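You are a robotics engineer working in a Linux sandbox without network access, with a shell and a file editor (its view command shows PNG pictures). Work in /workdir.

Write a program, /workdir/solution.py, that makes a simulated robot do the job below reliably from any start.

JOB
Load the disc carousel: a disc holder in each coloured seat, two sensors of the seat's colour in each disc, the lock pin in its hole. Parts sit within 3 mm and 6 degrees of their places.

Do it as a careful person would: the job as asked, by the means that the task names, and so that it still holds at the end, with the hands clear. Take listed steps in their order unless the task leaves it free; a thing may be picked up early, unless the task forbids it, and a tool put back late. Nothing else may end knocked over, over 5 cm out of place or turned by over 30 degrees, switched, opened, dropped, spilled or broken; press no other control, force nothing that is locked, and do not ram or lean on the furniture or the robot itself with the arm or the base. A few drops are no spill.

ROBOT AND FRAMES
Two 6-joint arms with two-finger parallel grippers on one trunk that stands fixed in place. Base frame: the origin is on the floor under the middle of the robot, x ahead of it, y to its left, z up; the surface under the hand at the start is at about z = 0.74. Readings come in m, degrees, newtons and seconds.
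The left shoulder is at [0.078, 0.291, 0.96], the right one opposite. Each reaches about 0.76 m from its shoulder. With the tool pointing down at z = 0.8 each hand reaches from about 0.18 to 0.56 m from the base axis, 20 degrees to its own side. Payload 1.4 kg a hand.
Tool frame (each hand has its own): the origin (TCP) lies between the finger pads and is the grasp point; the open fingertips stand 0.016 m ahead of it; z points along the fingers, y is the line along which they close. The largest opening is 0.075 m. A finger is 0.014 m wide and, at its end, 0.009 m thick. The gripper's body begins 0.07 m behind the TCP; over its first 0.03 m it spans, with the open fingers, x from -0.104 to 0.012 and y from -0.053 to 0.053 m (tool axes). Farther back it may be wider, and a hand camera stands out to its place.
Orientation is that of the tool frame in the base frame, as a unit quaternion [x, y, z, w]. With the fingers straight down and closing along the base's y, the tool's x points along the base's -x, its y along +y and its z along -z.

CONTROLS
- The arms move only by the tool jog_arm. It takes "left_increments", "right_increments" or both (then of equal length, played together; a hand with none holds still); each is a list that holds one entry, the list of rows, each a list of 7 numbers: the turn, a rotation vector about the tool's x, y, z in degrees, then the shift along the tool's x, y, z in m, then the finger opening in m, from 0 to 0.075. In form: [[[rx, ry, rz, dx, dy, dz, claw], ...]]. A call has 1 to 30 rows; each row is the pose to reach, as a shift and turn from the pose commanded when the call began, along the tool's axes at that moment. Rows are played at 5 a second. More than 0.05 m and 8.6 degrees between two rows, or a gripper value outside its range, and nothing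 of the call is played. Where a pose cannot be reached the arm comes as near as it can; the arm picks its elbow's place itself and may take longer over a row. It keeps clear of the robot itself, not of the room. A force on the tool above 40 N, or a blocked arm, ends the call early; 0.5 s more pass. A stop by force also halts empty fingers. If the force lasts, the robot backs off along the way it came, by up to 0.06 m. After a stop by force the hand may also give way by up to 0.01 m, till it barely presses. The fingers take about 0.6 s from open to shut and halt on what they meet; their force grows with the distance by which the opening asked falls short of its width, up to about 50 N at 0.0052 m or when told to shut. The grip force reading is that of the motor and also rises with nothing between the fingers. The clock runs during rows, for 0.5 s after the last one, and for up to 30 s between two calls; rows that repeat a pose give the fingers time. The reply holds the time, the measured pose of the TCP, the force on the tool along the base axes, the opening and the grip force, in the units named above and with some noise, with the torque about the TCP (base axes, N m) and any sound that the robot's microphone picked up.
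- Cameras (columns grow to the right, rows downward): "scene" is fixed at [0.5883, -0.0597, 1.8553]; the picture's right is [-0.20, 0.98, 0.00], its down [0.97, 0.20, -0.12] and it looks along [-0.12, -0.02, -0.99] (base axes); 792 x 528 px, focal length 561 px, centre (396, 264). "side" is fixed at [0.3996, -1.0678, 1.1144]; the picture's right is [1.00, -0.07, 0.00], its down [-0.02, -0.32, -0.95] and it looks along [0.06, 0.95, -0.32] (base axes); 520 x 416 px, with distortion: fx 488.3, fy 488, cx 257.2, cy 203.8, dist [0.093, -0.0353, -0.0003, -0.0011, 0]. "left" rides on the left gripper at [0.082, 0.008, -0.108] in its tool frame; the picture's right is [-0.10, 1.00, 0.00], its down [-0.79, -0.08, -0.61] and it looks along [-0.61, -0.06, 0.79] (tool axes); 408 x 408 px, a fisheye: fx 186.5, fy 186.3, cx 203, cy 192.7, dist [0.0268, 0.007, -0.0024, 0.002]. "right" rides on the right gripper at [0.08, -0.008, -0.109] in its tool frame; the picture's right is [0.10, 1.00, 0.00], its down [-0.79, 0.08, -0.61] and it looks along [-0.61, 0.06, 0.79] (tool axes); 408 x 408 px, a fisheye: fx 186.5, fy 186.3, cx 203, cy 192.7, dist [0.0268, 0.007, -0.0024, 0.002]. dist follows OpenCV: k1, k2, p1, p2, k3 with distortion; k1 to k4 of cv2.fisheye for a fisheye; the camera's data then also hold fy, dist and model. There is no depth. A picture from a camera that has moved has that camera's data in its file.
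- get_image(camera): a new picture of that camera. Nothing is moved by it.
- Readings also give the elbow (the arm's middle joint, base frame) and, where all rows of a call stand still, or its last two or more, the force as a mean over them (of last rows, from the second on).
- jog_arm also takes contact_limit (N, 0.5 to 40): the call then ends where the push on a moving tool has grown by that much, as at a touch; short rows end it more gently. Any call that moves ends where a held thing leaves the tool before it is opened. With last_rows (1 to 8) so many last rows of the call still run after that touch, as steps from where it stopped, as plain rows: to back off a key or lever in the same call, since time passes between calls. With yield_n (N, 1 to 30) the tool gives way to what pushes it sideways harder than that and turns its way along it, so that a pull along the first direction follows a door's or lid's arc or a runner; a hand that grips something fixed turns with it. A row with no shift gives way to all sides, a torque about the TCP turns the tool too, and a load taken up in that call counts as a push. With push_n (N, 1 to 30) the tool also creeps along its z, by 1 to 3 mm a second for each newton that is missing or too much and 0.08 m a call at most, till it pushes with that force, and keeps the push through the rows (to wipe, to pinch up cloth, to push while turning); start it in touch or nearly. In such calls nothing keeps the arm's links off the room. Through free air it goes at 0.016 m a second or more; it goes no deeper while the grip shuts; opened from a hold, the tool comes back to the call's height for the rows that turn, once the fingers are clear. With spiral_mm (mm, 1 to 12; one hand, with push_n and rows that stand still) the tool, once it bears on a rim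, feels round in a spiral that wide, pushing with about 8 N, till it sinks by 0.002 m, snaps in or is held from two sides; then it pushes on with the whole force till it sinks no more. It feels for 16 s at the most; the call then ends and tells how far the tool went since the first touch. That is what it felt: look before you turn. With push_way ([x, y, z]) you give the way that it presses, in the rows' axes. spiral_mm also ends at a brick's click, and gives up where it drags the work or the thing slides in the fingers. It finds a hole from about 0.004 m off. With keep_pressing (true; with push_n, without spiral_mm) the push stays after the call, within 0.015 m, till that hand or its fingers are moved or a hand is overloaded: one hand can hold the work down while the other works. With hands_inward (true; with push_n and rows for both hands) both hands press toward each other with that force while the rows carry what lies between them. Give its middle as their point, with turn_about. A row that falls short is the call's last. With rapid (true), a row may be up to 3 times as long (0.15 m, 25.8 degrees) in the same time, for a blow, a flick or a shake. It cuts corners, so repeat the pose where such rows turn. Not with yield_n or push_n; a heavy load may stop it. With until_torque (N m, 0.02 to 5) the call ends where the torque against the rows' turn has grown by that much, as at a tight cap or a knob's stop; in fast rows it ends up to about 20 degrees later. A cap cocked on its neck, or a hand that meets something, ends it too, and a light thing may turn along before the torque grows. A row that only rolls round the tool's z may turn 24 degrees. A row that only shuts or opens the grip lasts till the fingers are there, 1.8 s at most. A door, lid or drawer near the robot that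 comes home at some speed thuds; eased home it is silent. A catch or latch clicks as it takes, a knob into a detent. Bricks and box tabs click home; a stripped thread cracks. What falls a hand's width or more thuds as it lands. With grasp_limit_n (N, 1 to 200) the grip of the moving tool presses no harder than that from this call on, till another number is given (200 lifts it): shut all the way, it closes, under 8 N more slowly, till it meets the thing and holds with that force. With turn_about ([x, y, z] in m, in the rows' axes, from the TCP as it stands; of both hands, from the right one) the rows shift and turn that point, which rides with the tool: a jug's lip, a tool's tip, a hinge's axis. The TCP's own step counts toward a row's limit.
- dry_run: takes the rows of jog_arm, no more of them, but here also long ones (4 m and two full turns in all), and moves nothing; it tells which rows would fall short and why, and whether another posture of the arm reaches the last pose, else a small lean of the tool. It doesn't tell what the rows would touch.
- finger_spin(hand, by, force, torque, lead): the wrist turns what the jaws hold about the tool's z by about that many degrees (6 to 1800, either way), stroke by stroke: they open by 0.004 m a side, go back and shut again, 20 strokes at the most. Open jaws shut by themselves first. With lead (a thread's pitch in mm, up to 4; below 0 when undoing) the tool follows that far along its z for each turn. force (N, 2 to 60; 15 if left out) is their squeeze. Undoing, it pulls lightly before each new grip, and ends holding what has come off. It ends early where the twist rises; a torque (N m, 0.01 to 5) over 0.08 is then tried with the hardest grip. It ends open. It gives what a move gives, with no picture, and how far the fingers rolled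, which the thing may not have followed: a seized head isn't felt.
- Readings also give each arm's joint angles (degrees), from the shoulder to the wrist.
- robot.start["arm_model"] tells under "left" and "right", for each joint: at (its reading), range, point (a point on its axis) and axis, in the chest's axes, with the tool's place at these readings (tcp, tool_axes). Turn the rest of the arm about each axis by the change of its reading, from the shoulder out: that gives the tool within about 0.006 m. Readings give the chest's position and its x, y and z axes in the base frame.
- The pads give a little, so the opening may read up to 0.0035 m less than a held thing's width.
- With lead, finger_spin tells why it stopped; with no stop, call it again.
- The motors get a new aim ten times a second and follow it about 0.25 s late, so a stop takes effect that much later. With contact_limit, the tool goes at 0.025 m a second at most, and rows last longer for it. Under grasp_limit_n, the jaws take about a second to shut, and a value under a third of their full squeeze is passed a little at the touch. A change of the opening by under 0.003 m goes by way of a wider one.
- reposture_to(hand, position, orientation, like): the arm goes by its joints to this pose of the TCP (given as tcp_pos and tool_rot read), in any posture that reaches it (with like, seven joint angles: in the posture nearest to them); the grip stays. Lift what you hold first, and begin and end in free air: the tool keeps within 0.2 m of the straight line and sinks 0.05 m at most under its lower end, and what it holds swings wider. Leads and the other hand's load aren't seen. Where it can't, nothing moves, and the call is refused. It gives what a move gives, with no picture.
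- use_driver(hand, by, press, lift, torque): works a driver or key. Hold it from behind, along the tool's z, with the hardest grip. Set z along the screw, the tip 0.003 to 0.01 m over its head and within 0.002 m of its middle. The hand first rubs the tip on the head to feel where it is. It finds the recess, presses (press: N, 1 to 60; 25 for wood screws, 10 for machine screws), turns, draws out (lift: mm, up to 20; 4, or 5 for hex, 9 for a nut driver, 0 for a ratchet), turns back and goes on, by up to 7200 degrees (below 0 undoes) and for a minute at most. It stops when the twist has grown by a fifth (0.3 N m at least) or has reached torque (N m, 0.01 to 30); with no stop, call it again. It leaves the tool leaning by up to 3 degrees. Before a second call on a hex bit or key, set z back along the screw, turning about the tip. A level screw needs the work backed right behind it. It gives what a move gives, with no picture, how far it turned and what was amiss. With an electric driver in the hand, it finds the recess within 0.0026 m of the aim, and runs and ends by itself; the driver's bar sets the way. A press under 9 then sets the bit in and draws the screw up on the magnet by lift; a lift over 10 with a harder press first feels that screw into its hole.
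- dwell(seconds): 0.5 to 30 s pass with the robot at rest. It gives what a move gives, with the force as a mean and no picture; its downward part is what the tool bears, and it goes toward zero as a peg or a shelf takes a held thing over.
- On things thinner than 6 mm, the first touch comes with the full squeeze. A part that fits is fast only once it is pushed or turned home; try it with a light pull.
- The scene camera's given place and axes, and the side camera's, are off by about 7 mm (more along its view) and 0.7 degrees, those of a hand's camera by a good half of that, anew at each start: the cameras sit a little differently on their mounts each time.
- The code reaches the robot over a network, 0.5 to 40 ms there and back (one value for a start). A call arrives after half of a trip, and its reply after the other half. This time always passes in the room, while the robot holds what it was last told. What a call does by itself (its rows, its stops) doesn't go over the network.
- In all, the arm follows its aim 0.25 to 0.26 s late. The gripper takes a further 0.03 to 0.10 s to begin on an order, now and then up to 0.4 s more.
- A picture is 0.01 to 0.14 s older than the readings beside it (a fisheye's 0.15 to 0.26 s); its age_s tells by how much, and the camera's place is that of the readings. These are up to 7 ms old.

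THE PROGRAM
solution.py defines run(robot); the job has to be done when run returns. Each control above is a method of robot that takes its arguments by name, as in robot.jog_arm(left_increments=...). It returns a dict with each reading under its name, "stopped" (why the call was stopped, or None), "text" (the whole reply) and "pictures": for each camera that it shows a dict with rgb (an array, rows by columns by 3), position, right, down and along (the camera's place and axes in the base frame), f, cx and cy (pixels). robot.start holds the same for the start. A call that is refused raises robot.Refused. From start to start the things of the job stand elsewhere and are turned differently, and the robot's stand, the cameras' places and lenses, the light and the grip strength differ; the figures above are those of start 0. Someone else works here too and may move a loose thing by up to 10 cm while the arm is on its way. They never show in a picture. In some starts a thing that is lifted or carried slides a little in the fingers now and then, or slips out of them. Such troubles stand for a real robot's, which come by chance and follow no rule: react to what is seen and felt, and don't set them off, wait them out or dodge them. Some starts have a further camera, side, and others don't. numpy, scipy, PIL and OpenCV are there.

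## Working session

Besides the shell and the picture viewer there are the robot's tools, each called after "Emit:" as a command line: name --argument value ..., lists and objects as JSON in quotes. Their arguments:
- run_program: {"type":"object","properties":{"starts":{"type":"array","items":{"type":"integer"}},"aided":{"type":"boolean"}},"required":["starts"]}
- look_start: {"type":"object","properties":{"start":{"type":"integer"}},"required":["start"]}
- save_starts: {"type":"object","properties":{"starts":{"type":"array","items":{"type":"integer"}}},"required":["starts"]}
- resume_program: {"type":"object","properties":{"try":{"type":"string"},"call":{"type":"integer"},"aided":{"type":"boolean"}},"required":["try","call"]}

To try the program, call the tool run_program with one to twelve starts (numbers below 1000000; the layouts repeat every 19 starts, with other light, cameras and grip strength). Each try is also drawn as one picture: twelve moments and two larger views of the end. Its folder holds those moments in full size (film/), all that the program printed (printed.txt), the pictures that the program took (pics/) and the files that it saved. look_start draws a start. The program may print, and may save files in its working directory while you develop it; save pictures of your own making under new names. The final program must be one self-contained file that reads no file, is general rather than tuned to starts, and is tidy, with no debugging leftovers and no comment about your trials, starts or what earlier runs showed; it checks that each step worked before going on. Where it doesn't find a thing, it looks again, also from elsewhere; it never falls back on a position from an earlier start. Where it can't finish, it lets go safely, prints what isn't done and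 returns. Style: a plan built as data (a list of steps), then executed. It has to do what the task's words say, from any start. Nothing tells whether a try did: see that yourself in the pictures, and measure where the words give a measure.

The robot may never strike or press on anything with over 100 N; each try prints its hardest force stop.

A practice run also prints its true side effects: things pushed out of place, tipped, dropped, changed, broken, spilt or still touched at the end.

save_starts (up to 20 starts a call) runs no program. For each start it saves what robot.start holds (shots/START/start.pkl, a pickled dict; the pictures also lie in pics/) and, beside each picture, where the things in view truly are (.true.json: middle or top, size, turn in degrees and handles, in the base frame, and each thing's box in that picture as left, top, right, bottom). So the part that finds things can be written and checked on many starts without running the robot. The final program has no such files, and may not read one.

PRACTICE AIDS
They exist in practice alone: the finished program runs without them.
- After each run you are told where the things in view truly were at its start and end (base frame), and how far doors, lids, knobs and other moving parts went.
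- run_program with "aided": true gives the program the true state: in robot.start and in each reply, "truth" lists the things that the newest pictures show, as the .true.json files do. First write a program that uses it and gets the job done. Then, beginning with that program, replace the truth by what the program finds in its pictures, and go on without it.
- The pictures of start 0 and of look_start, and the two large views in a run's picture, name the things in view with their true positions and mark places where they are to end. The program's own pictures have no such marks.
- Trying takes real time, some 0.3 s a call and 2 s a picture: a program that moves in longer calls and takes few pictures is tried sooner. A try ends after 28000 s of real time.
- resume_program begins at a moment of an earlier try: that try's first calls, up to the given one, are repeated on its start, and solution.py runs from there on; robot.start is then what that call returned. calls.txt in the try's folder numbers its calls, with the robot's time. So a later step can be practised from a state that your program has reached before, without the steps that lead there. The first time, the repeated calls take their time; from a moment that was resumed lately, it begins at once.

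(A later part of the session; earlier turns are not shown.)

Emit:
run_program --starts '[42,34,35,36,37,26,27,28,48,30,31,25]' --aided true

```text
start 42: the program ran to its end; ended at 1594 s after 1236 calls; force stops 0; side effects: none; picture: runs/029_start42/film.png
truly, at the start (base frame, m): disc holder middle [0.535, -0.109, 0.75], turned 72.0 degrees; green-top sensor middle [0.257, -0.601, 0.758], turned -77.0 degrees; green-top sensor middle [0.46, -0.454, 0.758], turned -81.0 degrees; disc holder middle [0.49, 0.143, 0.75], turned 91.0 degrees; blue-top sensor middle [0.253, -0.283, 0.758], turned -77.0 degrees; blue-top sensor middle [0.444, -0.51, 0.758], turned 53.0 degrees; disc holder middle [0.255, 0.26, 0.75], turned -27.0 degrees; purple-top sensor middle [0.442, -0.596, 0.758], turned 71.0 degrees; purple-top sensor middle [0.476, -0.301, 0.758], turned -152.0 degrees; disc holder middle [0.4, 0.093, 0.75], turned -66.0 degrees; red-top sensor middle [0.537, -0.373, 0.758], turned 53.0 degrees; red-top sensor middle [0.512, -0.477, 0.758], turned -64.0 degrees; disc holder middle [0.53, 0.039, 0.75], turned -127.0 degrees; yellow-top sensor middle [0.209, -0.457, 0.758], turned -125.0 degrees; yellow-top sensor middle [0.216, -0.158, 0.758], turned -79.0 degrees; lock pin middle [0.536, -0.27, 0.763], turned -166.0 degrees
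truly, at the end (base frame, m): disc holder middle [0.407, -0.256, 0.796], turned 18.0 degrees; green-top sensor middle [0.316, -0.218, 0.815], turned 126.0 degrees; green-top sensor middle [0.295, -0.232, 0.815], turned -54.0 degrees; disc holder middle [0.407, -0.084, 0.796], turned 162.0 degrees; blue-top sensor middle [0.413, -0.27, 0.815], turned -162.0 degrees; blue-top sensor middle [0.404, -0.245, 0.815], turned -162.0 degrees; disc holder middle [0.307, -0.116, 0.796], turned -126.0 degrees; purple-top sensor middle [0.458, -0.17, 0.815], turned -91.0 degrees; purple-top sensor middle [0.484, -0.17, 0.815], turned -90.0 degrees; disc holder middle [0.469, -0.17, 0.796], turned 90.0 degrees; red-top sensor middle [0.404, -0.094, 0.815], turned -17.0 degrees; red-top sensor middle [0.412, -0.07, 0.815], turned -17.0 degrees; disc holder middle [0.306, -0.224, 0.796], turned -54.0 degrees; yellow-top sensor middle [0.209, -0.457, 0.758], turned -125.0 degrees; yellow-top sensor middle [0.216, -0.158, 0.758], turned -79.0 degrees; lock pin middle [0.264, -0.17, 0.785], turned -47.0 degrees
the part isn't where it was
the part isn't where it was
the part isn't where it was
the part isn't where it was
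the part isn't where it was
the part isn't where it was
the part isn't where it was
the part isn't where it was
the part isn't where it was
the part isn't where it was
the part isn't where it was
the part isn't where it was
the part isn't where it was
the part isn't where it was
the part isn't where it was
the part isn't where it was
the part isn't where it was
the part isn't where it was
the part isn't where it was
the part isn't where it was
the part isn't where it was
the part isn't where it was
the part isn't where it was
the part isn't where it was
Not done: yellow sensor in the inner slot; yellow sensor in the outer slot
real 1738 in calls 1617 calls 1237

start 34: the program ran to its end; ended at 1058 s after 738 calls; force stops 12, the hardest at 50 N; side effects: none; picture: runs/029_start34/film.png
truly, at the start (base frame, m): disc holder middle [0.311, 0.047, 0.75], turned 41.0 degrees; green-top sensor middle [0.248, -0.244, 0.758], turned 143.0 degrees; green-top sensor middle [0.492, -0.408, 0.758], turned -157.0 degrees; disc holder middle [0.569, 0.16, 0.75], turned -154.0 degrees; blue-top sensor middle [0.445, -0.253, 0.758], turned 175.0 degrees; blue-top sensor middle [0.536, -0.475, 0.758], turned 147.0 degrees; disc holder middle [0.429, 0.101, 0.75], turned 76.0 degrees; purple-top sensor middle [0.603, -0.356, 0.758], turned -174.0 degrees; purple-top sensor middle [0.457, -0.455, 0.758], turned -77.0 degrees; disc holder middle [0.396, 0.267, 0.75], turned 80.0 degrees; red-top sensor middle [0.226, -0.38, 0.758], turned -22.0 degrees; red-top sensor middle [0.318, -0.256, 0.758], turned -30.0 degrees; disc holder middle [0.53, -0.039, 0.75], turned -36.0 degrees; yellow-top sensor middle [0.52, -0.518, 0.758], turned -39.0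 degrees; yellow-top sensor middle [0.231, -0.077, 0.758], turned 154.0 degrees; lock pin middle [0.501, -0.236, 0.763], turned 111.0 degrees
truly, at the end (base frame, m): disc holder middle [0.407, 0.023, 0.75], turned 31.0 degrees; green-top sensor middle [0.248, -0.244, 0.758], turned 143.0 degrees; green-top sensor middle [0.492, -0.408, 0.758], turned -157.0 degrees; disc holder middle [0.307, -0.066, 0.796], turned -125.0 degrees; blue-top sensor middle [0.445, -0.253, 0.758], turned 175.0 degrees; blue-top sensor middle [0.536, -0.475, 0.758], turned 147.0 degrees; disc holder middle [0.471, -0.12, 0.796], turned 90.0 degrees; purple-top sensor middle [0.603, -0.356, 0.758], turned -174.0 degrees; purple-top sensor middle [0.457, -0.455, 0.758], turned -77.0 degrees; disc holder middle [0.407, -0.033, 0.796], turned 162.0 degrees; red-top sensor middle [0.226, -0.38, 0.758], turned -22.0 degrees; red-top sensor middle [0.318, -0.256, 0.758], turned -30.0 degrees; disc holder middle [0.307, -0.173, 0.796], turned -54.0 degrees; yellow-top sensor middle [0.52, -0.518, 0.758], turned -39.0 degrees; yellow-top sensor middle [0.261, 0.12, 0.758], turned 89.0 degrees; lock pin middle [0.501, -0.236, 0.763], turned 111.0 degrees
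N (the readings are from after the stop); the commanded pose is now the measured one
the right arm was stopped: stopped in row 5 (right hand): the force on the tool passed its limit at 45 N (the readings are from after the stop); the commanded pose is now the measured one
the right arm was stopped: stopped in row 5 (right hand): the force on the tool passed its limit at 49 N (the readings are from after the stop); the commanded pose is now the measured one
the part isn't where it was
the part isn't where it was
the part isn't where it was
the right arm was stopped: stopped in row 5 (right hand): the force on the tool passed its limit at 47 N (the readings are from after the stop); the commanded pose is now the measured one
the right arm was stopped: stopped in row 5 (right hand): the force on the tool passed its limit at 44 N (the readings are from after the stop); the commanded pose is now the measured one
the right arm was stopped: stopped in row 5 (right hand): the force on the tool passed its limit at 47 N (the readings are from after the stop); the commanded pose is now the measured one
the right arm was stopped: stopped in row 5 (right hand): the force on the tool passed its limit at 45 N (the readings are from after the stop); the commanded pose is now the measured one
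the right arm was stopped: stopped in row 5 (right hand): the force on the tool passed its limit at 42 N (the readings are from after the stop); the commanded pose is now the measured one
the right arm was stopped: stopped in row 5 (right hand): the force on the tool passed its limit at 47 N (the readings are from after the stop); the commanded pose is now the measured one
the right arm was stopped: stopped in row 5 (right hand): the force on the tool passed its limit at 47 N (the readings are from after the stop); the commanded pose is now the measured one
there is no spot to set the part down
the right arm was stopped: stopped in row 5 (right hand): the force on the tool passed its limit at 43 N (the readings are from after the stop); the commanded pose is now the measured one
Not done: disc holder in the blue seat; green sensor in the inner slot; green sensor in the outer slot; blue sensor in the inner slot; blue sensor in the outer slot; purple sensor in the inner slot; purple sensor in the outer slot; red sensor in the inner slot; red sensor in the outer slot; yellow sensor in the inner slot; yellow sensor in the outer slot; lock pin in its hole
real 1109 in calls 1022 calls 739

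start 35: the program ran to its end; ended at 1193 s after 855 calls; force stops 0; side effects: none; picture: runs/029_start35/film.png
truly, at the start (base frame, m): disc holder middle [0.277, 0.177, 0.75], turned -124.0 degrees; green-top sensor middle [0.198, -0.27, 0.758], turned -135.0 degrees; green-top sensor middle [0.395, -0.432, 0.758], turned -178.0 degrees; disc holder middle [0.392, 0.162, 0.75], turned 51.0 degrees; blue-top sensor middle [0.588, -0.354, 0.758], turned -150.0 degrees; blue-top sensor middle [0.372, -0.269, 0.758], turned 150.0 degrees; disc holder middle [0.208, 0.011, 0.75], turned 42.0 degrees; purple-top sensor middle [0.441, -0.5, 0.758], turned -145.0 degrees; purple-top sensor middle [0.508, -0.555, 0.758], turned -104.0 degrees; disc holder middle [0.44, 0.056, 0.75], turned 1.0 degrees; red-top sensor middle [0.188, -0.511, 0.758], turned 97.0 degrees; red-top sensor middle [0.284, -0.341, 0.758], turned 37.0 degrees; disc holder middle [0.288, 0.312, 0.75], turned -3.0 degrees; yellow-top sensor middle [0.171, -0.384, 0.758], turned 64.0 degrees; yellow-top sensor middle [0.434, -0.292, 0.758], turned 13.0 degrees; lock pin middle [0.276, -0.604, 0.763], turned 55.0 degrees
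truly, at the end (base frame, m): disc holder middle [0.256, -0.068, 0.796], turned -126.0 degrees; green-top sensor middle [0.245, -0.181, 0.815], turned -54.0 degrees; green-top sensor middle [0.266, -0.166, 0.815], turned 125.0 degrees; disc holder middle [0.257, -0.173, 0.796], turned -55.0 degrees; blue-top sensor middle [0.588, -0.354, 0.758], turned -150.0 degrees; blue-top sensor middle [0.372, -0.269, 0.758], turned 150.0 degrees; disc holder middle [0.193, -0.015, 0.75], turned 92.0 degrees; purple-top sensor middle [0.409, -0.12, 0.815], turned -89.0 degrees; purple-top sensor middle [0.435, -0.119, 0.815], turned -89.0 degrees; disc holder middle [0.42, -0.12, 0.796], turned 91.0 degrees; red-top sensor middle [0.354, -0.044, 0.815], turned 163.0 degrees; red-top sensor middle [0.362, -0.019, 0.815], turned 162.0 degrees; disc holder middle [0.357, -0.034, 0.796], turned 162.0 degrees; yellow-top sensor middle [0.171, -0.384, 0.758], turned 64.0 degrees; yellow-top sensor middle [0.266, -0.074, 0.815], turned 54.0 degrees; lock pin middle [0.214, -0.12, 0.785], turned 10.0 degrees
the fingers missed the part
the part isn't where it was
the right arm was stopped: out of reach
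the part isn't where it was
the right arm was stopped: out of reach
the right arm was stopped: out of reach
the right arm was stopped: out of reach
the right arm was stopped: out of reach
the part isn't where it was
the right arm was stopped: out of reach
the right arm was stopped: out of reach
the right arm was stopped: out of reach
the right arm was stopped: out of reach
the right arm was stopped: out of reach
the right arm was stopped: out of reach
the right arm was stopped: out of reach
Not done: disc holder in the blue seat; blue sensor in the inner slot; blue sensor in the outer slot; yellow sensor in the outer slot
real 1266 in calls 1162 calls 856

start 36: the program ran to its end; ended at 942 s after 716 calls; force stops 0; side effects: none; picture: runs/029_start36/film.png
truly, at the start (base frame, m): disc holder middle [0.48, 0.286, 0.75], turned -26.0 degrees; green-top sensor middle [0.497, -0.217, 0.758], turned 159.0 degrees; green-top sensor middle [0.418, -0.64, 0.758], turned 163.0 degrees; disc holder middle [0.293, 0.066, 0.75], turned -69.0 degrees; blue-top sensor middle [0.478, -0.459, 0.758], turned -100.0 degrees; blue-top sensor middle [0.28, -0.238, 0.758], turned -119.0 degrees; disc holder middle [0.372, 0.344, 0.75], turned -129.0 degrees; purple-top sensor middle [0.371, -0.59, 0.758], turned 49.0 degrees; purple-top sensor middle [0.45, -0.514, 0.758], turned -152.0 degrees; disc holder middle [0.348, 0.162, 0.75], turned -29.0 degrees; red-top sensor middle [0.224, 0.052, 0.758], turned -114.0 degrees; red-top sensor middle [0.237, -0.272, 0.758], turned 163.0 degrees; disc holder middle [0.462, 0.154, 0.75], turned 170.0 degrees; yellow-top sensor middle [0.235, -0.443, 0.758], turned -62.0 degrees; yellow-top sensor middle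 [0.427, -0.26, 0.758], turned 156.0 degrees; lock pin middle [0.562, -0.266, 0.763], turned -27.0 degrees
truly, at the end (base frame, m): disc holder middle [0.407, -0.034, 0.796], turned 163.0 degrees; green-top sensor middle [0.295, -0.182, 0.815], turned 126.0 degrees; green-top sensor middle [0.315, -0.168, 0.815], turned -54.0 degrees; disc holder middle [0.47, -0.121, 0.796], turned 89.0 degrees; blue-top sensor middle [0.404, -0.196, 0.815], turned -162.0 degrees; blue-top sensor middle [0.412, -0.22, 0.815], turned 19.0 degrees; disc holder middle [0.306, -0.067, 0.796], turned -126.0 degrees; purple-top sensor middle [0.485, -0.12, 0.815], turned 89.0 degrees; purple-top sensor middle [0.459, -0.121, 0.815], turned -91.0 degrees; disc holder middle [0.407, -0.206, 0.796], turned 18.0 degrees; red-top sensor middle [0.412, -0.02, 0.815], turned -19.0 degrees; red-top sensor middle [0.405, -0.044, 0.815], turned 163.0 degrees; disc holder middle [0.306, -0.174, 0.796], turned -54.0 degrees; yellow-top sensor middle [0.315, -0.074, 0.815], turned 55.0 degrees; yellow-top sensor middle [0.295, -0.058, 0.815], turned 54.0 degrees; lock pin middle [0.264, -0.12, 0.785], turned 152.0 degrees
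The carousel is loaded and locked.
real 1037 in calls 983 calls 717

start 37: the program ran to its end; ended at 1841 s after 1449 calls; force stops 0; side effects: none; picture: runs/029_start37/film.png
truly, at the start (base frame, m): disc holder middle [0.308, 0.08, 0.75], turned -113.0 degrees; green-top sensor middle [0.217, -0.375, 0.758], turned 10.0 degrees; green-top sensor middle [0.468, -0.481, 0.758], turned -57.0 degrees; disc holder middle [0.428, 0.069, 0.75], turned -135.0 degrees; blue-top sensor middle [0.522, -0.475, 0.758], turned 51.0 degrees; blue-top sensor middle [0.443, -0.27, 0.758], turned -22.0 degrees; disc holder middle [0.216, 0.03, 0.75], turned 177.0 degrees; purple-top sensor middle [0.328, -0.271, 0.758], turned -131.0 degrees; purple-top sensor middle [0.516, -0.404, 0.758], turned -164.0 degrees; disc holder middle [0.348, 0.255, 0.75], turned 77.0 degrees; red-top sensor middle [0.282, -0.263, 0.758], turned -116.0 degrees; red-top sensor middle [0.223, -0.495, 0.758], turned 8.0 degrees; disc holder middle [0.238, 0.19, 0.75], turned 17.0 degrees; yellow-top sensor middle [0.388, -0.649, 0.758], turned -43.0 degrees; yellow-top sensor middle [0.206, -0.235, 0.758], turned -151.0 degrees; lock pin middle [0.528, -0.238, 0.763], turned -117.0 degrees
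truly, at the end (base frame, m): disc holder middle [0.47, -0.12, 0.796], turned 90.0 degrees; green-top sensor middle [0.217, -0.375, 0.758], turned 10.0 degrees; green-top sensor middle [0.468, -0.481, 0.758], turned -57.0 degrees; disc holder middle [0.307, -0.173, 0.796], turned -53.0 degrees; blue-top sensor middle [0.404, -0.196, 0.815], turned 17.0 degrees; blue-top sensor middle [0.412, -0.22, 0.815], turned 18.0 degrees; disc holder middle [0.407, -0.206, 0.796], turned 17.0 degrees; purple-top sensor middle [0.485, -0.12, 0.815], turned 91.0 degrees; purple-top sensor middle [0.459, -0.12, 0.815], turned -89.0 degrees; disc holder middle [0.407, -0.035, 0.796], turned 161.0 degrees; red-top sensor middle [0.412, -0.021, 0.815], turned 161.0 degrees; red-top sensor middle [0.404, -0.045, 0.815], turned -20.0 degrees; disc holder middle [0.306, -0.067, 0.796], turned -125.0 degrees; yellow-top sensor middle [0.316, -0.073, 0.815], turned 55.0 degrees; yellow-top sensor middle [0.295, -0.059, 0.815], turned -125.0 degrees; lock pin middle [0.264, -0.12, 0.785], turned -102.0 degrees
the part isn't where it was
the part isn't where it was
the part isn't where it was
the part isn't where it was
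the part isn't where it was
the part isn't where it was
the part isn't where it was
the part isn't where it was
the part isn't where it was
the part isn't where it was
the part isn't where it was
the part isn't where it was
the part isn't where it was
the part isn't where it was
the part isn't where it was
the part isn't where it was
the part isn't where it was
the part isn't where it was
the part isn't where it was
the part isn't where it was
the part isn't where it was
the part isn't where it was
the part isn't where it was
the part isn't where it was
the part isn't where it was
the part isn't where it was
the part isn't where it was
the part isn't where it was
the part isn't where it was
Not done: green sensor in the inner slot; green sensor in the outer slot
real 1877 in calls 1766 calls 1450

start 26: the program ran to its end; ended at 1094 s after 842 calls; force stops 0; side effects: none; picture: runs/029_start26/film.png
truly, at the start (base frame, m): disc holder middle [0.34, 0.032, 0.75], turned -28.0 degrees; green-top sensor middle [0.222, -0.279, 0.758], turned 30.0 degrees; green-top sensor middle [0.472, -0.509, 0.758], turned -61.0 degrees; disc holder middle [0.555, 0.162, 0.75], turned -115.0 degrees; blue-top sensor middle [0.498, -0.268, 0.758], turned 57.0 degrees; blue-top sensor middle [0.227, -0.355, 0.758], turned 126.0 degrees; disc holder middle [0.541, -0.132, 0.75], turned -54.0 degrees; purple-top sensor middle [0.227, -0.519, 0.758], turned 28.0 degrees; purple-top sensor middle [0.304, -0.657, 0.758], turned -3.0 degrees; disc holder middle [0.237, 0.113, 0.75], turned 160.0 degrees; red-top sensor middle [0.523, -0.591, 0.758], turned -104.0 degrees; red-top sensor middle [0.327, -0.319, 0.758], turned -163.0 degrees; disc holder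 middle [0.45, -0.016, 0.75], turned -114.0 degrees; yellow-top sensor middle [0.274, -0.277, 0.758], turned 154.0 degrees; yellow-top sensor middle [0.326, -0.398, 0.758], turned -165.0 degrees; lock pin middle [0.564, -0.375, 0.763], turned -50.0 degrees
truly, at the end (base frame, m): disc holder middle [0.407, -0.085, 0.796], turned 162.0 degrees; green-top sensor middle [0.294, -0.232, 0.815], turned -54.0 degrees; green-top sensor middle [0.316, -0.217, 0.815], turned 126.0 degrees; disc holder middle [0.306, -0.223, 0.796], turned -54.0 degrees; blue-top sensor middle [0.412, -0.27, 0.815], turned 19.0 degrees; blue-top sensor middle [0.404, -0.245, 0.815], turned 18.0 degrees; disc holder middle [0.407, -0.256, 0.796], turned 17.0 degrees; purple-top sensor middle [0.459, -0.17, 0.815], turned -90.0 degrees; purple-top sensor middle [0.485, -0.17, 0.815], turned 90.0 degrees; disc holder middle [0.469, -0.17, 0.796], turned 90.0 degrees; red-top sensor middle [0.403, -0.096, 0.815], turned -18.0 degrees; red-top sensor middle [0.412, -0.07, 0.815], turned -18.0 degrees; disc holder middle [0.306, -0.117, 0.796], turned -126.0 degrees; yellow-top sensor middle [0.294, -0.107, 0.815], turned 54.0 degrees; yellow-top sensor middle [0.315, -0.123, 0.815], turned -126.0 degrees; lock pin middle [0.264, -0.17, 0.785], turned 45.0 degrees
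the part isn't where it was
the part isn't where it was
the part isn't where it was
The carousel is loaded and locked.
real 1241 in calls 1169 calls 843

start 27: the program ran to its end; ended at 1563 s after 1165 calls; force stops 0; side effects: none; picture: runs/029_start27/film.png
truly, at the start (base frame, m): disc holder middle [0.247, 0.044, 0.75], turned 167.0 degrees; green-top sensor middle [0.223, -0.305, 0.758], turned 80.0 degrees; green-top sensor middle [0.266, -0.222, 0.758], turned -15.0 degrees; disc holder middle [0.239, 0.202, 0.75], turned -82.0 degrees; blue-top sensor middle [0.525, -0.287, 0.758], turned -88.0 degrees; blue-top sensor middle [0.539, -0.399, 0.758], turned 160.0 degrees; disc holder middle [0.349, 0.119, 0.75], turned -58.0 degrees; purple-top sensor middle [0.428, -0.223, 0.758], turned -11.0 degrees; purple-top sensor middle [0.49, -0.198, 0.758], turned -16.0 degrees; disc holder middle [0.502, 0.2, 0.75], turned -119.0 degrees; red-top sensor middle [0.199, -0.108, 0.758], turned -59.0 degrees; red-top sensor middle [0.427, -0.584, 0.758], turned 114.0 degrees; disc holder middle [0.438, 0.352, 0.75], turned 129.0 degrees; yellow-top sensor middle [0.519, -0.005, 0.758], turned 54.0 degrees; yellow-top sensor middle [0.244, -0.414, 0.758], turned 115.0 degrees; lock pin middle [0.221, -0.243, 0.763], turned -179.0 degrees
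truly, at the end (base frame, m): disc holder middle [0.407, -0.156, 0.796], turned 18.0 degrees; green-top sensor middle [0.294, -0.132, 0.815], turned 127.0 degrees; green-top sensor middle [0.316, -0.117, 0.815], turned 126.0 degrees; disc holder middle [0.47, -0.07, 0.796], turned 90.0 degrees; blue-top sensor middle [0.404, -0.145, 0.815], turned -162.0 degrees; blue-top sensor middle [0.412, -0.17, 0.815], turned -161.0 degrees; disc holder middle [0.306, -0.123, 0.796], turned -54.0 degrees; purple-top sensor middle [0.485, -0.069, 0.815], turned -90.0 degrees; purple-top sensor middle [0.459, -0.07, 0.815], turned 90.0 degrees; disc holder middle [0.306, -0.017, 0.796], turned -126.0 degrees; red-top sensor middle [0.199, -0.108, 0.758], turned -59.0 degrees; red-top sensor middle [0.404, 0.005, 0.815], turned 162.0 degrees; disc holder middle [0.407, 0.016, 0.796], turned 162.0 degrees; yellow-top sensor middle [0.294, -0.007, 0.815], turned -126.0 degrees; yellow-top sensor middle [0.315, -0.023, 0.815], turned 55.0 degrees; lock pin middle [0.221, -0.243, 0.763], turned -179.0 degrees
the part isn't where it was
the part isn't where it was
the part isn't where it was
the part isn't where it was
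the part isn't where it was
the part isn't where it was
the part isn't where it was
the part isn't where it was
the part isn't where it was
the part isn't where it was
the part isn't where it was
the part isn't where it was
the part isn't where it was
the part isn't where it was
the part isn't where it was
the part isn't where it was
the part isn't where it was
the part isn't where it was
the part isn't where it was
the part isn't where it was
the part isn't where it was
the part isn't where it was
the part isn't where it was
the part isn't where it was
the part isn't where it was
Not done: red sensor in the outer slot; lock pin in its hole
real 1670 in calls 1510 calls 1166

start 28: the program ran to its end; ended at 1250 s after 951 calls; force stops 0; side effects: none; picture: runs/029_start28/film.png
truly, at the start (base frame, m): disc holder middle [0.339, 0.335, 0.75], turned 68.0 degrees; green-top sensor middle [0.391, -0.141, 0.758], turned -159.0 degrees; green-top sensor middle [0.594, -0.467, 0.758], turned 99.0 degrees; disc holder middle [0.49, 0.147, 0.75], turned -38.0 degrees; blue-top sensor middle [0.452, -0.522, 0.758], turned -179.0 degrees; blue-top sensor middle [0.648, -0.415, 0.758], turned -110.0 degrees; disc holder middle [0.584, 0.227, 0.75], turned 75.0 degrees; purple-top sensor middle [0.636, -0.28, 0.758], turned -145.0 degrees; purple-top sensor middle [0.323, -0.19, 0.758], turned 170.0 degrees; disc holder middle [0.476, 0.324, 0.75], turned -126.0 degrees; red-top sensor middle [0.695, -0.262, 0.758], turned 72.0 degrees; red-top sensor middle [0.331, -0.077, 0.758], turned -31.0 degrees; disc holder middle [0.609, 0.134, 0.75], turned 178.0 degrees; yellow-top sensor middle [0.59, -0.14, 0.758], turned -91.0 degrees;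 yellow-top sensor middle [0.32, -0.337, 0.758], turned 39.0 degrees; lock pin middle [0.328, -0.452, 0.763], turned -70.0 degrees
truly, at the end (base frame, m): disc holder middle [0.406, 0.033, 0.796], turned -126.0 degrees; green-top sensor middle [0.397, -0.082, 0.815], turned 126.0 degrees; green-top sensor middle [0.417, -0.067, 0.815], turned 126.0 degrees; disc holder middle [0.408, -0.074, 0.796], turned -54.0 degrees; blue-top sensor middle [0.505, -0.094, 0.815], turned -160.0 degrees; blue-top sensor middle [0.514, -0.119, 0.815], turned 19.0 degrees; disc holder middle [0.57, -0.02, 0.796], turned 92.0 degrees; purple-top sensor middle [0.585, -0.019, 0.815], turned 92.0 degrees; purple-top sensor middle [0.558, -0.021, 0.815], turned 92.0 degrees; disc holder middle [0.508, 0.067, 0.796], turned 162.0 degrees; red-top sensor middle [0.513, 0.08, 0.815], turned 163.0 degrees; red-top sensor middle [0.505, 0.057, 0.815], turned -18.0 degrees; disc holder middle [0.508, -0.105, 0.796], turned 20.0 degrees; yellow-top sensor middle [0.394, 0.042, 0.815], turned -126.0 degrees; yellow-top sensor middle [0.415, 0.027, 0.815], turned 55.0 degrees; lock pin middle [0.364, -0.02, 0.785], turned 12.0 degrees
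the part doesn't sit in its place
The carousel is loaded and locked.
real 1351 in calls 1290 calls 952

start 48: the program ran to its end; ended at 981 s after 737 calls; force stops 0; side effects: none; picture: runs/029_start48/film.png
truly, at the start (base frame, m): disc holder middle [0.352, 0.193, 0.75], turned 72.0 degrees; green-top sensor middle [0.464, -0.377, 0.758], turned 111.0 degrees; green-top sensor middle [0.273, -0.208, 0.758], turned 161.0 degrees; disc holder middle [0.583, 0.167, 0.75], turned -142.0 degrees; blue-top sensor middle [0.524, 0.044, 0.758], turned -71.0 degrees; blue-top sensor middle [0.329, -0.563, 0.758], turned 139.0 degrees; disc holder middle [0.565, -0.112, 0.75], turned 1.0 degrees; purple-top sensor middle [0.229, -0.274, 0.758], turned -150.0 degrees; purple-top sensor middle [0.437, -0.432, 0.758], turned 106.0 degrees; disc holder middle [0.346, 0.305, 0.75], turned -31.0 degrees; red-top sensor middle [0.222, -0.422, 0.758], turned 4.0 degrees; red-top sensor middle [0.561, -0.179, 0.758], turned -159.0 degrees; disc holder middle [0.444, 0.136, 0.75], turned -94.0 degrees; yellow-top sensor middle [0.267, -0.17, 0.758], turned -9.0 degrees; yellow-top sensor middle [0.367, -0.515, 0.758], turned -55.0 degrees; lock pin middle [0.55, -0.279, 0.763], turned 175.0 degrees
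truly, at the end (base frame, m): disc holder middle [0.47, -0.069, 0.796], turned 89.0 degrees; green-top sensor middle [0.316, -0.116, 0.815], turned -54.0 degrees; green-top sensor middle [0.294, -0.133, 0.815], turned 126.0 degrees; disc holder middle [0.306, -0.123, 0.796], turned -54.0 degrees; blue-top sensor middle [0.412, -0.169, 0.815], turned -162.0 degrees; blue-top sensor middle [0.404, -0.146, 0.815], turned -163.0 degrees; disc holder middle [0.407, -0.156, 0.796], turned 18.0 degrees; purple-top sensor middle [0.484, -0.069, 0.815], turned 89.0 degrees; purple-top sensor middle [0.458, -0.07, 0.815], turned -91.0 degrees; disc holder middle [0.306, -0.017, 0.796], turned -126.0 degrees; red-top sensor middle [0.404, 0.005, 0.815], turned -19.0 degrees; red-top sensor middle [0.413, 0.03, 0.815], turned 161.0 degrees; disc holder middle [0.407, 0.016, 0.796], turned 161.0 degrees; yellow-top sensor middle [0.294, -0.007, 0.815], turned -128.0 degrees; yellow-top sensor middle [0.315, -0.023, 0.815], turned 54.0 degrees; lock pin middle [0.264, -0.07, 0.785], turned 174.0 degrees
The carousel is loaded and locked.
real 1129 in calls 1074 calls 738

start 30: the program ran to its end; ended at 1027 s after 749 calls; force stops 0; side effects: none; picture: runs/029_start30/film.png
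truly, at the start (base frame, m): disc holder middle [0.372, 0.187, 0.75], turned 11.0 degrees; green-top sensor middle [0.595, -0.021, 0.758], turned 53.0 degrees; green-top sensor middle [0.585, -0.339, 0.758], turned 119.0 degrees; disc holder middle [0.308, 0.35, 0.75], turned 2.0 degrees; blue-top sensor middle [0.276, 0.014, 0.758], turned -27.0 degrees; blue-top sensor middle [0.294, -0.088, 0.758], turned 144.0 degrees; disc holder middle [0.528, 0.384, 0.75], turned 111.0 degrees; purple-top sensor middle [0.522, -0.094, 0.758], turned 175.0 degrees; purple-top sensor middle [0.582, -0.165, 0.758], turned 169.0 degrees; disc holder middle [0.54, 0.179, 0.75], turned 81.0 degrees; red-top sensor middle [0.282, -0.21, 0.758], turned 89.0 degrees; red-top sensor middle [0.482, -0.15, 0.758], turned 6.0 degrees; disc holder middle [0.414, 0.301, 0.75], turned -108.0 degrees; yellow-top sensor middle [0.527, -0.143, 0.758], turned 1.0 degrees; yellow-top sensor middle [0.377, -0.44, 0.758], turned -60.0 degrees; lock pin middle [0.513, -0.261, 0.763], turned -113.0 degrees
truly, at the end (base frame, m): disc holder middle [0.458, -0.056, 0.796], turned 17.0 degrees; green-top sensor middle [0.344, -0.03, 0.815], turned -56.0 degrees; green-top sensor middle [0.365, -0.016, 0.815], turned -55.0 degrees; disc holder middle [0.52, 0.03, 0.796], turned 91.0 degrees; blue-top sensor middle [0.462, -0.07, 0.815], turned -162.0 degrees; blue-top sensor middle [0.455, -0.045, 0.815], turned 17.0 degrees; disc holder middle [0.457, 0.116, 0.796], turned 162.0 degrees; purple-top sensor middle [0.535, 0.03, 0.815], turned -90.0 degrees; purple-top sensor middle [0.508, 0.029, 0.815], turned 91.0 degrees; disc holder middle [0.356, 0.083, 0.796], turned -125.0 degrees; red-top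 sensor middle [0.454, 0.105, 0.815], turned 162.0 degrees; red-top sensor middle [0.462, 0.13, 0.815], turned -18.0 degrees; disc holder middle [0.356, -0.022, 0.796], turned -55.0 degrees; yellow-top sensor middle [0.345, 0.092, 0.815], turned -126.0 degrees; yellow-top sensor middle [0.366, 0.077, 0.815], turned 54.0 degrees; lock pin middle [0.314, 0.031, 0.785], turned 97.0 degrees
The carousel is loaded and locked.
real 1102 in calls 1038 calls 750

start 31: the program ran to its end; ended at 1503 s after 1078 calls; force stops 0; side effects: none; picture: runs/029_start31/film.png
truly, at the start (base frame, m): disc holder middle [0.37, 0.165, 0.75], turned 27.0 degrees; green-top sensor middle [0.566, -0.392, 0.758], turned -25.0 degrees; green-top sensor middle [0.343, -0.348, 0.758], turned -90.0 degrees; disc holder middle [0.432, 0.288, 0.75], turned -117.0 degrees; blue-top sensor middle [0.604, -0.34, 0.758], turned -171.0 degrees; blue-top sensor middle [0.363, -0.464, 0.758], turned -138.0 degrees; disc holder middle [0.515, 0.185, 0.75], turned 74.0 degrees; purple-top sensor middle [0.633, -0.063, 0.758], turned -130.0 degrees; purple-top sensor middle [0.323, -0.275, 0.758], turned 25.0 degrees; disc holder middle [0.621, 0.323, 0.75], turned 159.0 degrees; red-top sensor middle [0.313, 0.02, 0.758], turned 171.0 degrees; red-top sensor middle [0.501, -0.186, 0.758], turned 47.0 degrees; disc holder middle [0.61, 0.112, 0.75], turned -88.0 degrees; yellow-top sensor middle [0.653, -0.251, 0.758], turned -122.0 degrees; yellow-top sensor middle [0.339, -0.156, 0.758], turned 61.0 degrees; lock pin middle [0.488, -0.474, 0.763], turned 96.0 degrees
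truly, at the end (base frame, m): disc holder middle [0.57, -0.019, 0.796], turned 89.0 degrees; green-top sensor middle [0.394, -0.082, 0.815], turned -54.0 degrees; green-top sensor middle [0.415, -0.066, 0.815], turned -54.0 degrees; disc holder middle [0.507, 0.067, 0.796], turned 163.0 degrees; blue-top sensor middle [0.38, 0.228, 0.754], turned 76.0 degrees; blue-top sensor middle [0.505, -0.095, 0.815], turned -162.0 degrees; disc holder middle [0.406, 0.033, 0.796], turned -126.0 degrees; purple-top sensor middle [0.585, -0.019, 0.815], turned 88.0 degrees; purple-top sensor middle [0.559, -0.018, 0.815], turned 89.0 degrees; disc holder middle [0.406, -0.073, 0.796], turned -54.0 degrees; red-top sensor middle [0.505, 0.056, 0.815], turned 163.0 degrees; red-top sensor middle [0.511, 0.081, 0.815], turned -17.0 degrees; disc holder middle [0.508, -0.106, 0.796], turned 18.0 degrees; yellow-top sensor middle [0.394, 0.042, 0.815], turned -127.0 degrees; yellow-top sensor middle [0.415, 0.027, 0.815], turned -126.0 degrees; lock pin middle [0.364, -0.02, 0.785], turned 141.0 degrees
the part isn't where it was
the part isn't where it was
the left arm was stopped: stopped in row 4 (left hand): the held thing left the tool; the commanded pose is now the measured one
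the right arm was stopped: stopped in row 4 (right hand): the held thing left the tool; the commanded pose is now the measured one
the part isn't where it was
the right arm was stopped: stopped in row 30 (right hand): the held thing left the tool; the commanded pose is now the measured one
the part isn't where it was
the part isn't where it was
the part isn't where it was
the part isn't where it was
the part isn't where it was
the part isn't where it was
the part isn't where it was
the part isn't where it was
the part isn't where it was
the part isn't where it was
the part isn't where it was
Not done: blue sensor in the outer slot
real 1546 in calls 1466 calls 1079

start 25: the program ran to its end; ended at 1529 s after 1174 calls; force stops 0; side effects: none; picture: runs/029_start25/film.png
truly, at the start (base frame, m): disc holder middle [0.276, 0.209, 0.75], turned -144.0 degrees; green-top sensor middle [0.542, -0.364, 0.758], turned -123.0 degrees; green-top sensor middle [0.288, -0.533, 0.758], turned -33.0 degrees; disc holder middle [0.408, 0.16, 0.75], turned -14.0 degrees; blue-top sensor middle [0.551, -0.31, 0.758], turned -84.0 degrees; blue-top sensor middle [0.289, -0.189, 0.758], turned 93.0 degrees; disc holder middle [0.358, 0.388, 0.75], turned -72.0 degrees; purple-top sensor middle [0.233, -0.46, 0.758], turned -144.0 degrees; purple-top sensor middle [0.499, -0.434, 0.758], turned 172.0 degrees; disc holder middle [0.5, 0.238, 0.75], turned -51.0 degrees; red-top sensor middle [0.22, -0.376, 0.758], turned 105.0 degrees; red-top sensor middle [0.227, -0.249, 0.758], turned 104.0 degrees; disc holder middle [0.511, 0.065, 0.75], turned 109.0 degrees; yellow-top sensor middle [0.225, -0.319, 0.758], turned -145.0 degrees; yellow-top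 sensor middle [0.485, -0.242, 0.758], turned 167.0 degrees; lock pin middle [0.537, -0.2, 0.763], turned 107.0 degrees
truly, at the end (base frame, m): disc holder middle [0.471, -0.069, 0.796], turned 91.0 degrees; green-top sensor middle [0.295, -0.131, 0.815], turned -54.0 degrees; green-top sensor middle [0.315, -0.116, 0.815], turned 127.0 degrees; disc holder middle [0.306, -0.123, 0.796], turned -54.0 degrees; blue-top sensor middle [0.404, -0.144, 0.815], turned -162.0 degrees; blue-top sensor middle [0.412, -0.169, 0.815], turned 18.0 degrees; disc holder middle [0.306, -0.017, 0.796], turned -126.0 degrees; purple-top sensor middle [0.485, -0.069, 0.815], turned -89.0 degrees; purple-top sensor middle [0.46, -0.07, 0.815], turned -89.0 degrees; disc holder middle [0.409, 0.016, 0.796], turned 162.0 degrees; red-top sensor middle [0.22, -0.376, 0.758], turned 105.0 degrees; red-top sensor middle [0.227, -0.249, 0.758], turned 104.0 degrees; disc holder middle [0.407, -0.155, 0.796], turned 19.0 degrees; yellow-top sensor middle [0.315, -0.023, 0.815], turned -127.0 degrees; yellow-top sensor middle [0.294, -0.007, 0.815], turned 54.0 degrees; lock pin middle [0.264, -0.07, 0.785], turned 122.0 degrees
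the part isn't where it was
the part isn't where it was
the part isn't where it was
the part isn't where it was
the part isn't where it was
the part isn't where it was
the part isn't where it was
the part isn't where it was
the part isn't where it was
the part isn't where it was
the part isn't where it was
the part isn't where it was
the part isn't where it was
the part isn't where it was
the part isn't where it was
the part isn't where it was
the part isn't where it was
the part isn't where it was
the part isn't where it was
the part isn't where it was
the part isn't where it was
the part isn't where it was
the part isn't where it was
the part isn't where it was
the part isn't where it was
Not done: red sensor in the inner slot; red sensor in the outer slot
real 1614 in calls 1507 calls 1175
```

```bash
cd /workdir; ls; ls runs | tail -30; wc src/*.py; cat dev/build.sh
```

```text
dev
pics
runs
shots
solution.py
src
start0
tmp
023_start12
023_start15
023_start16
023_start17
023_start18
023_start23
023_start24
023_start29
024_start0
024_start12
024_start2
025_start12
025_start2
026_start0
026_start12
027_start23
028_start16
028_start23
029_start25
029_start26
029_start27
029_start28
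029_start30
029_start31
029_start34
029_start35
029_start36
029_start37
029_start42
029_start48
  299  1656 12430 src/p1_shapes.py
  466  2979 23715 src/p2_vision.py
  408  2679 22628 src/p3_arm.py
  213  1651 12278 src/p4_plan.py
  511  3091 25196 src/p5_job.py
 1897 12056 96247 total
#!/bin/sh
cd /workdir; cat src/p[0-9]*.py $@ > solution.py; python3 -m py_compile solution.py && rm -rf __pycache__
```

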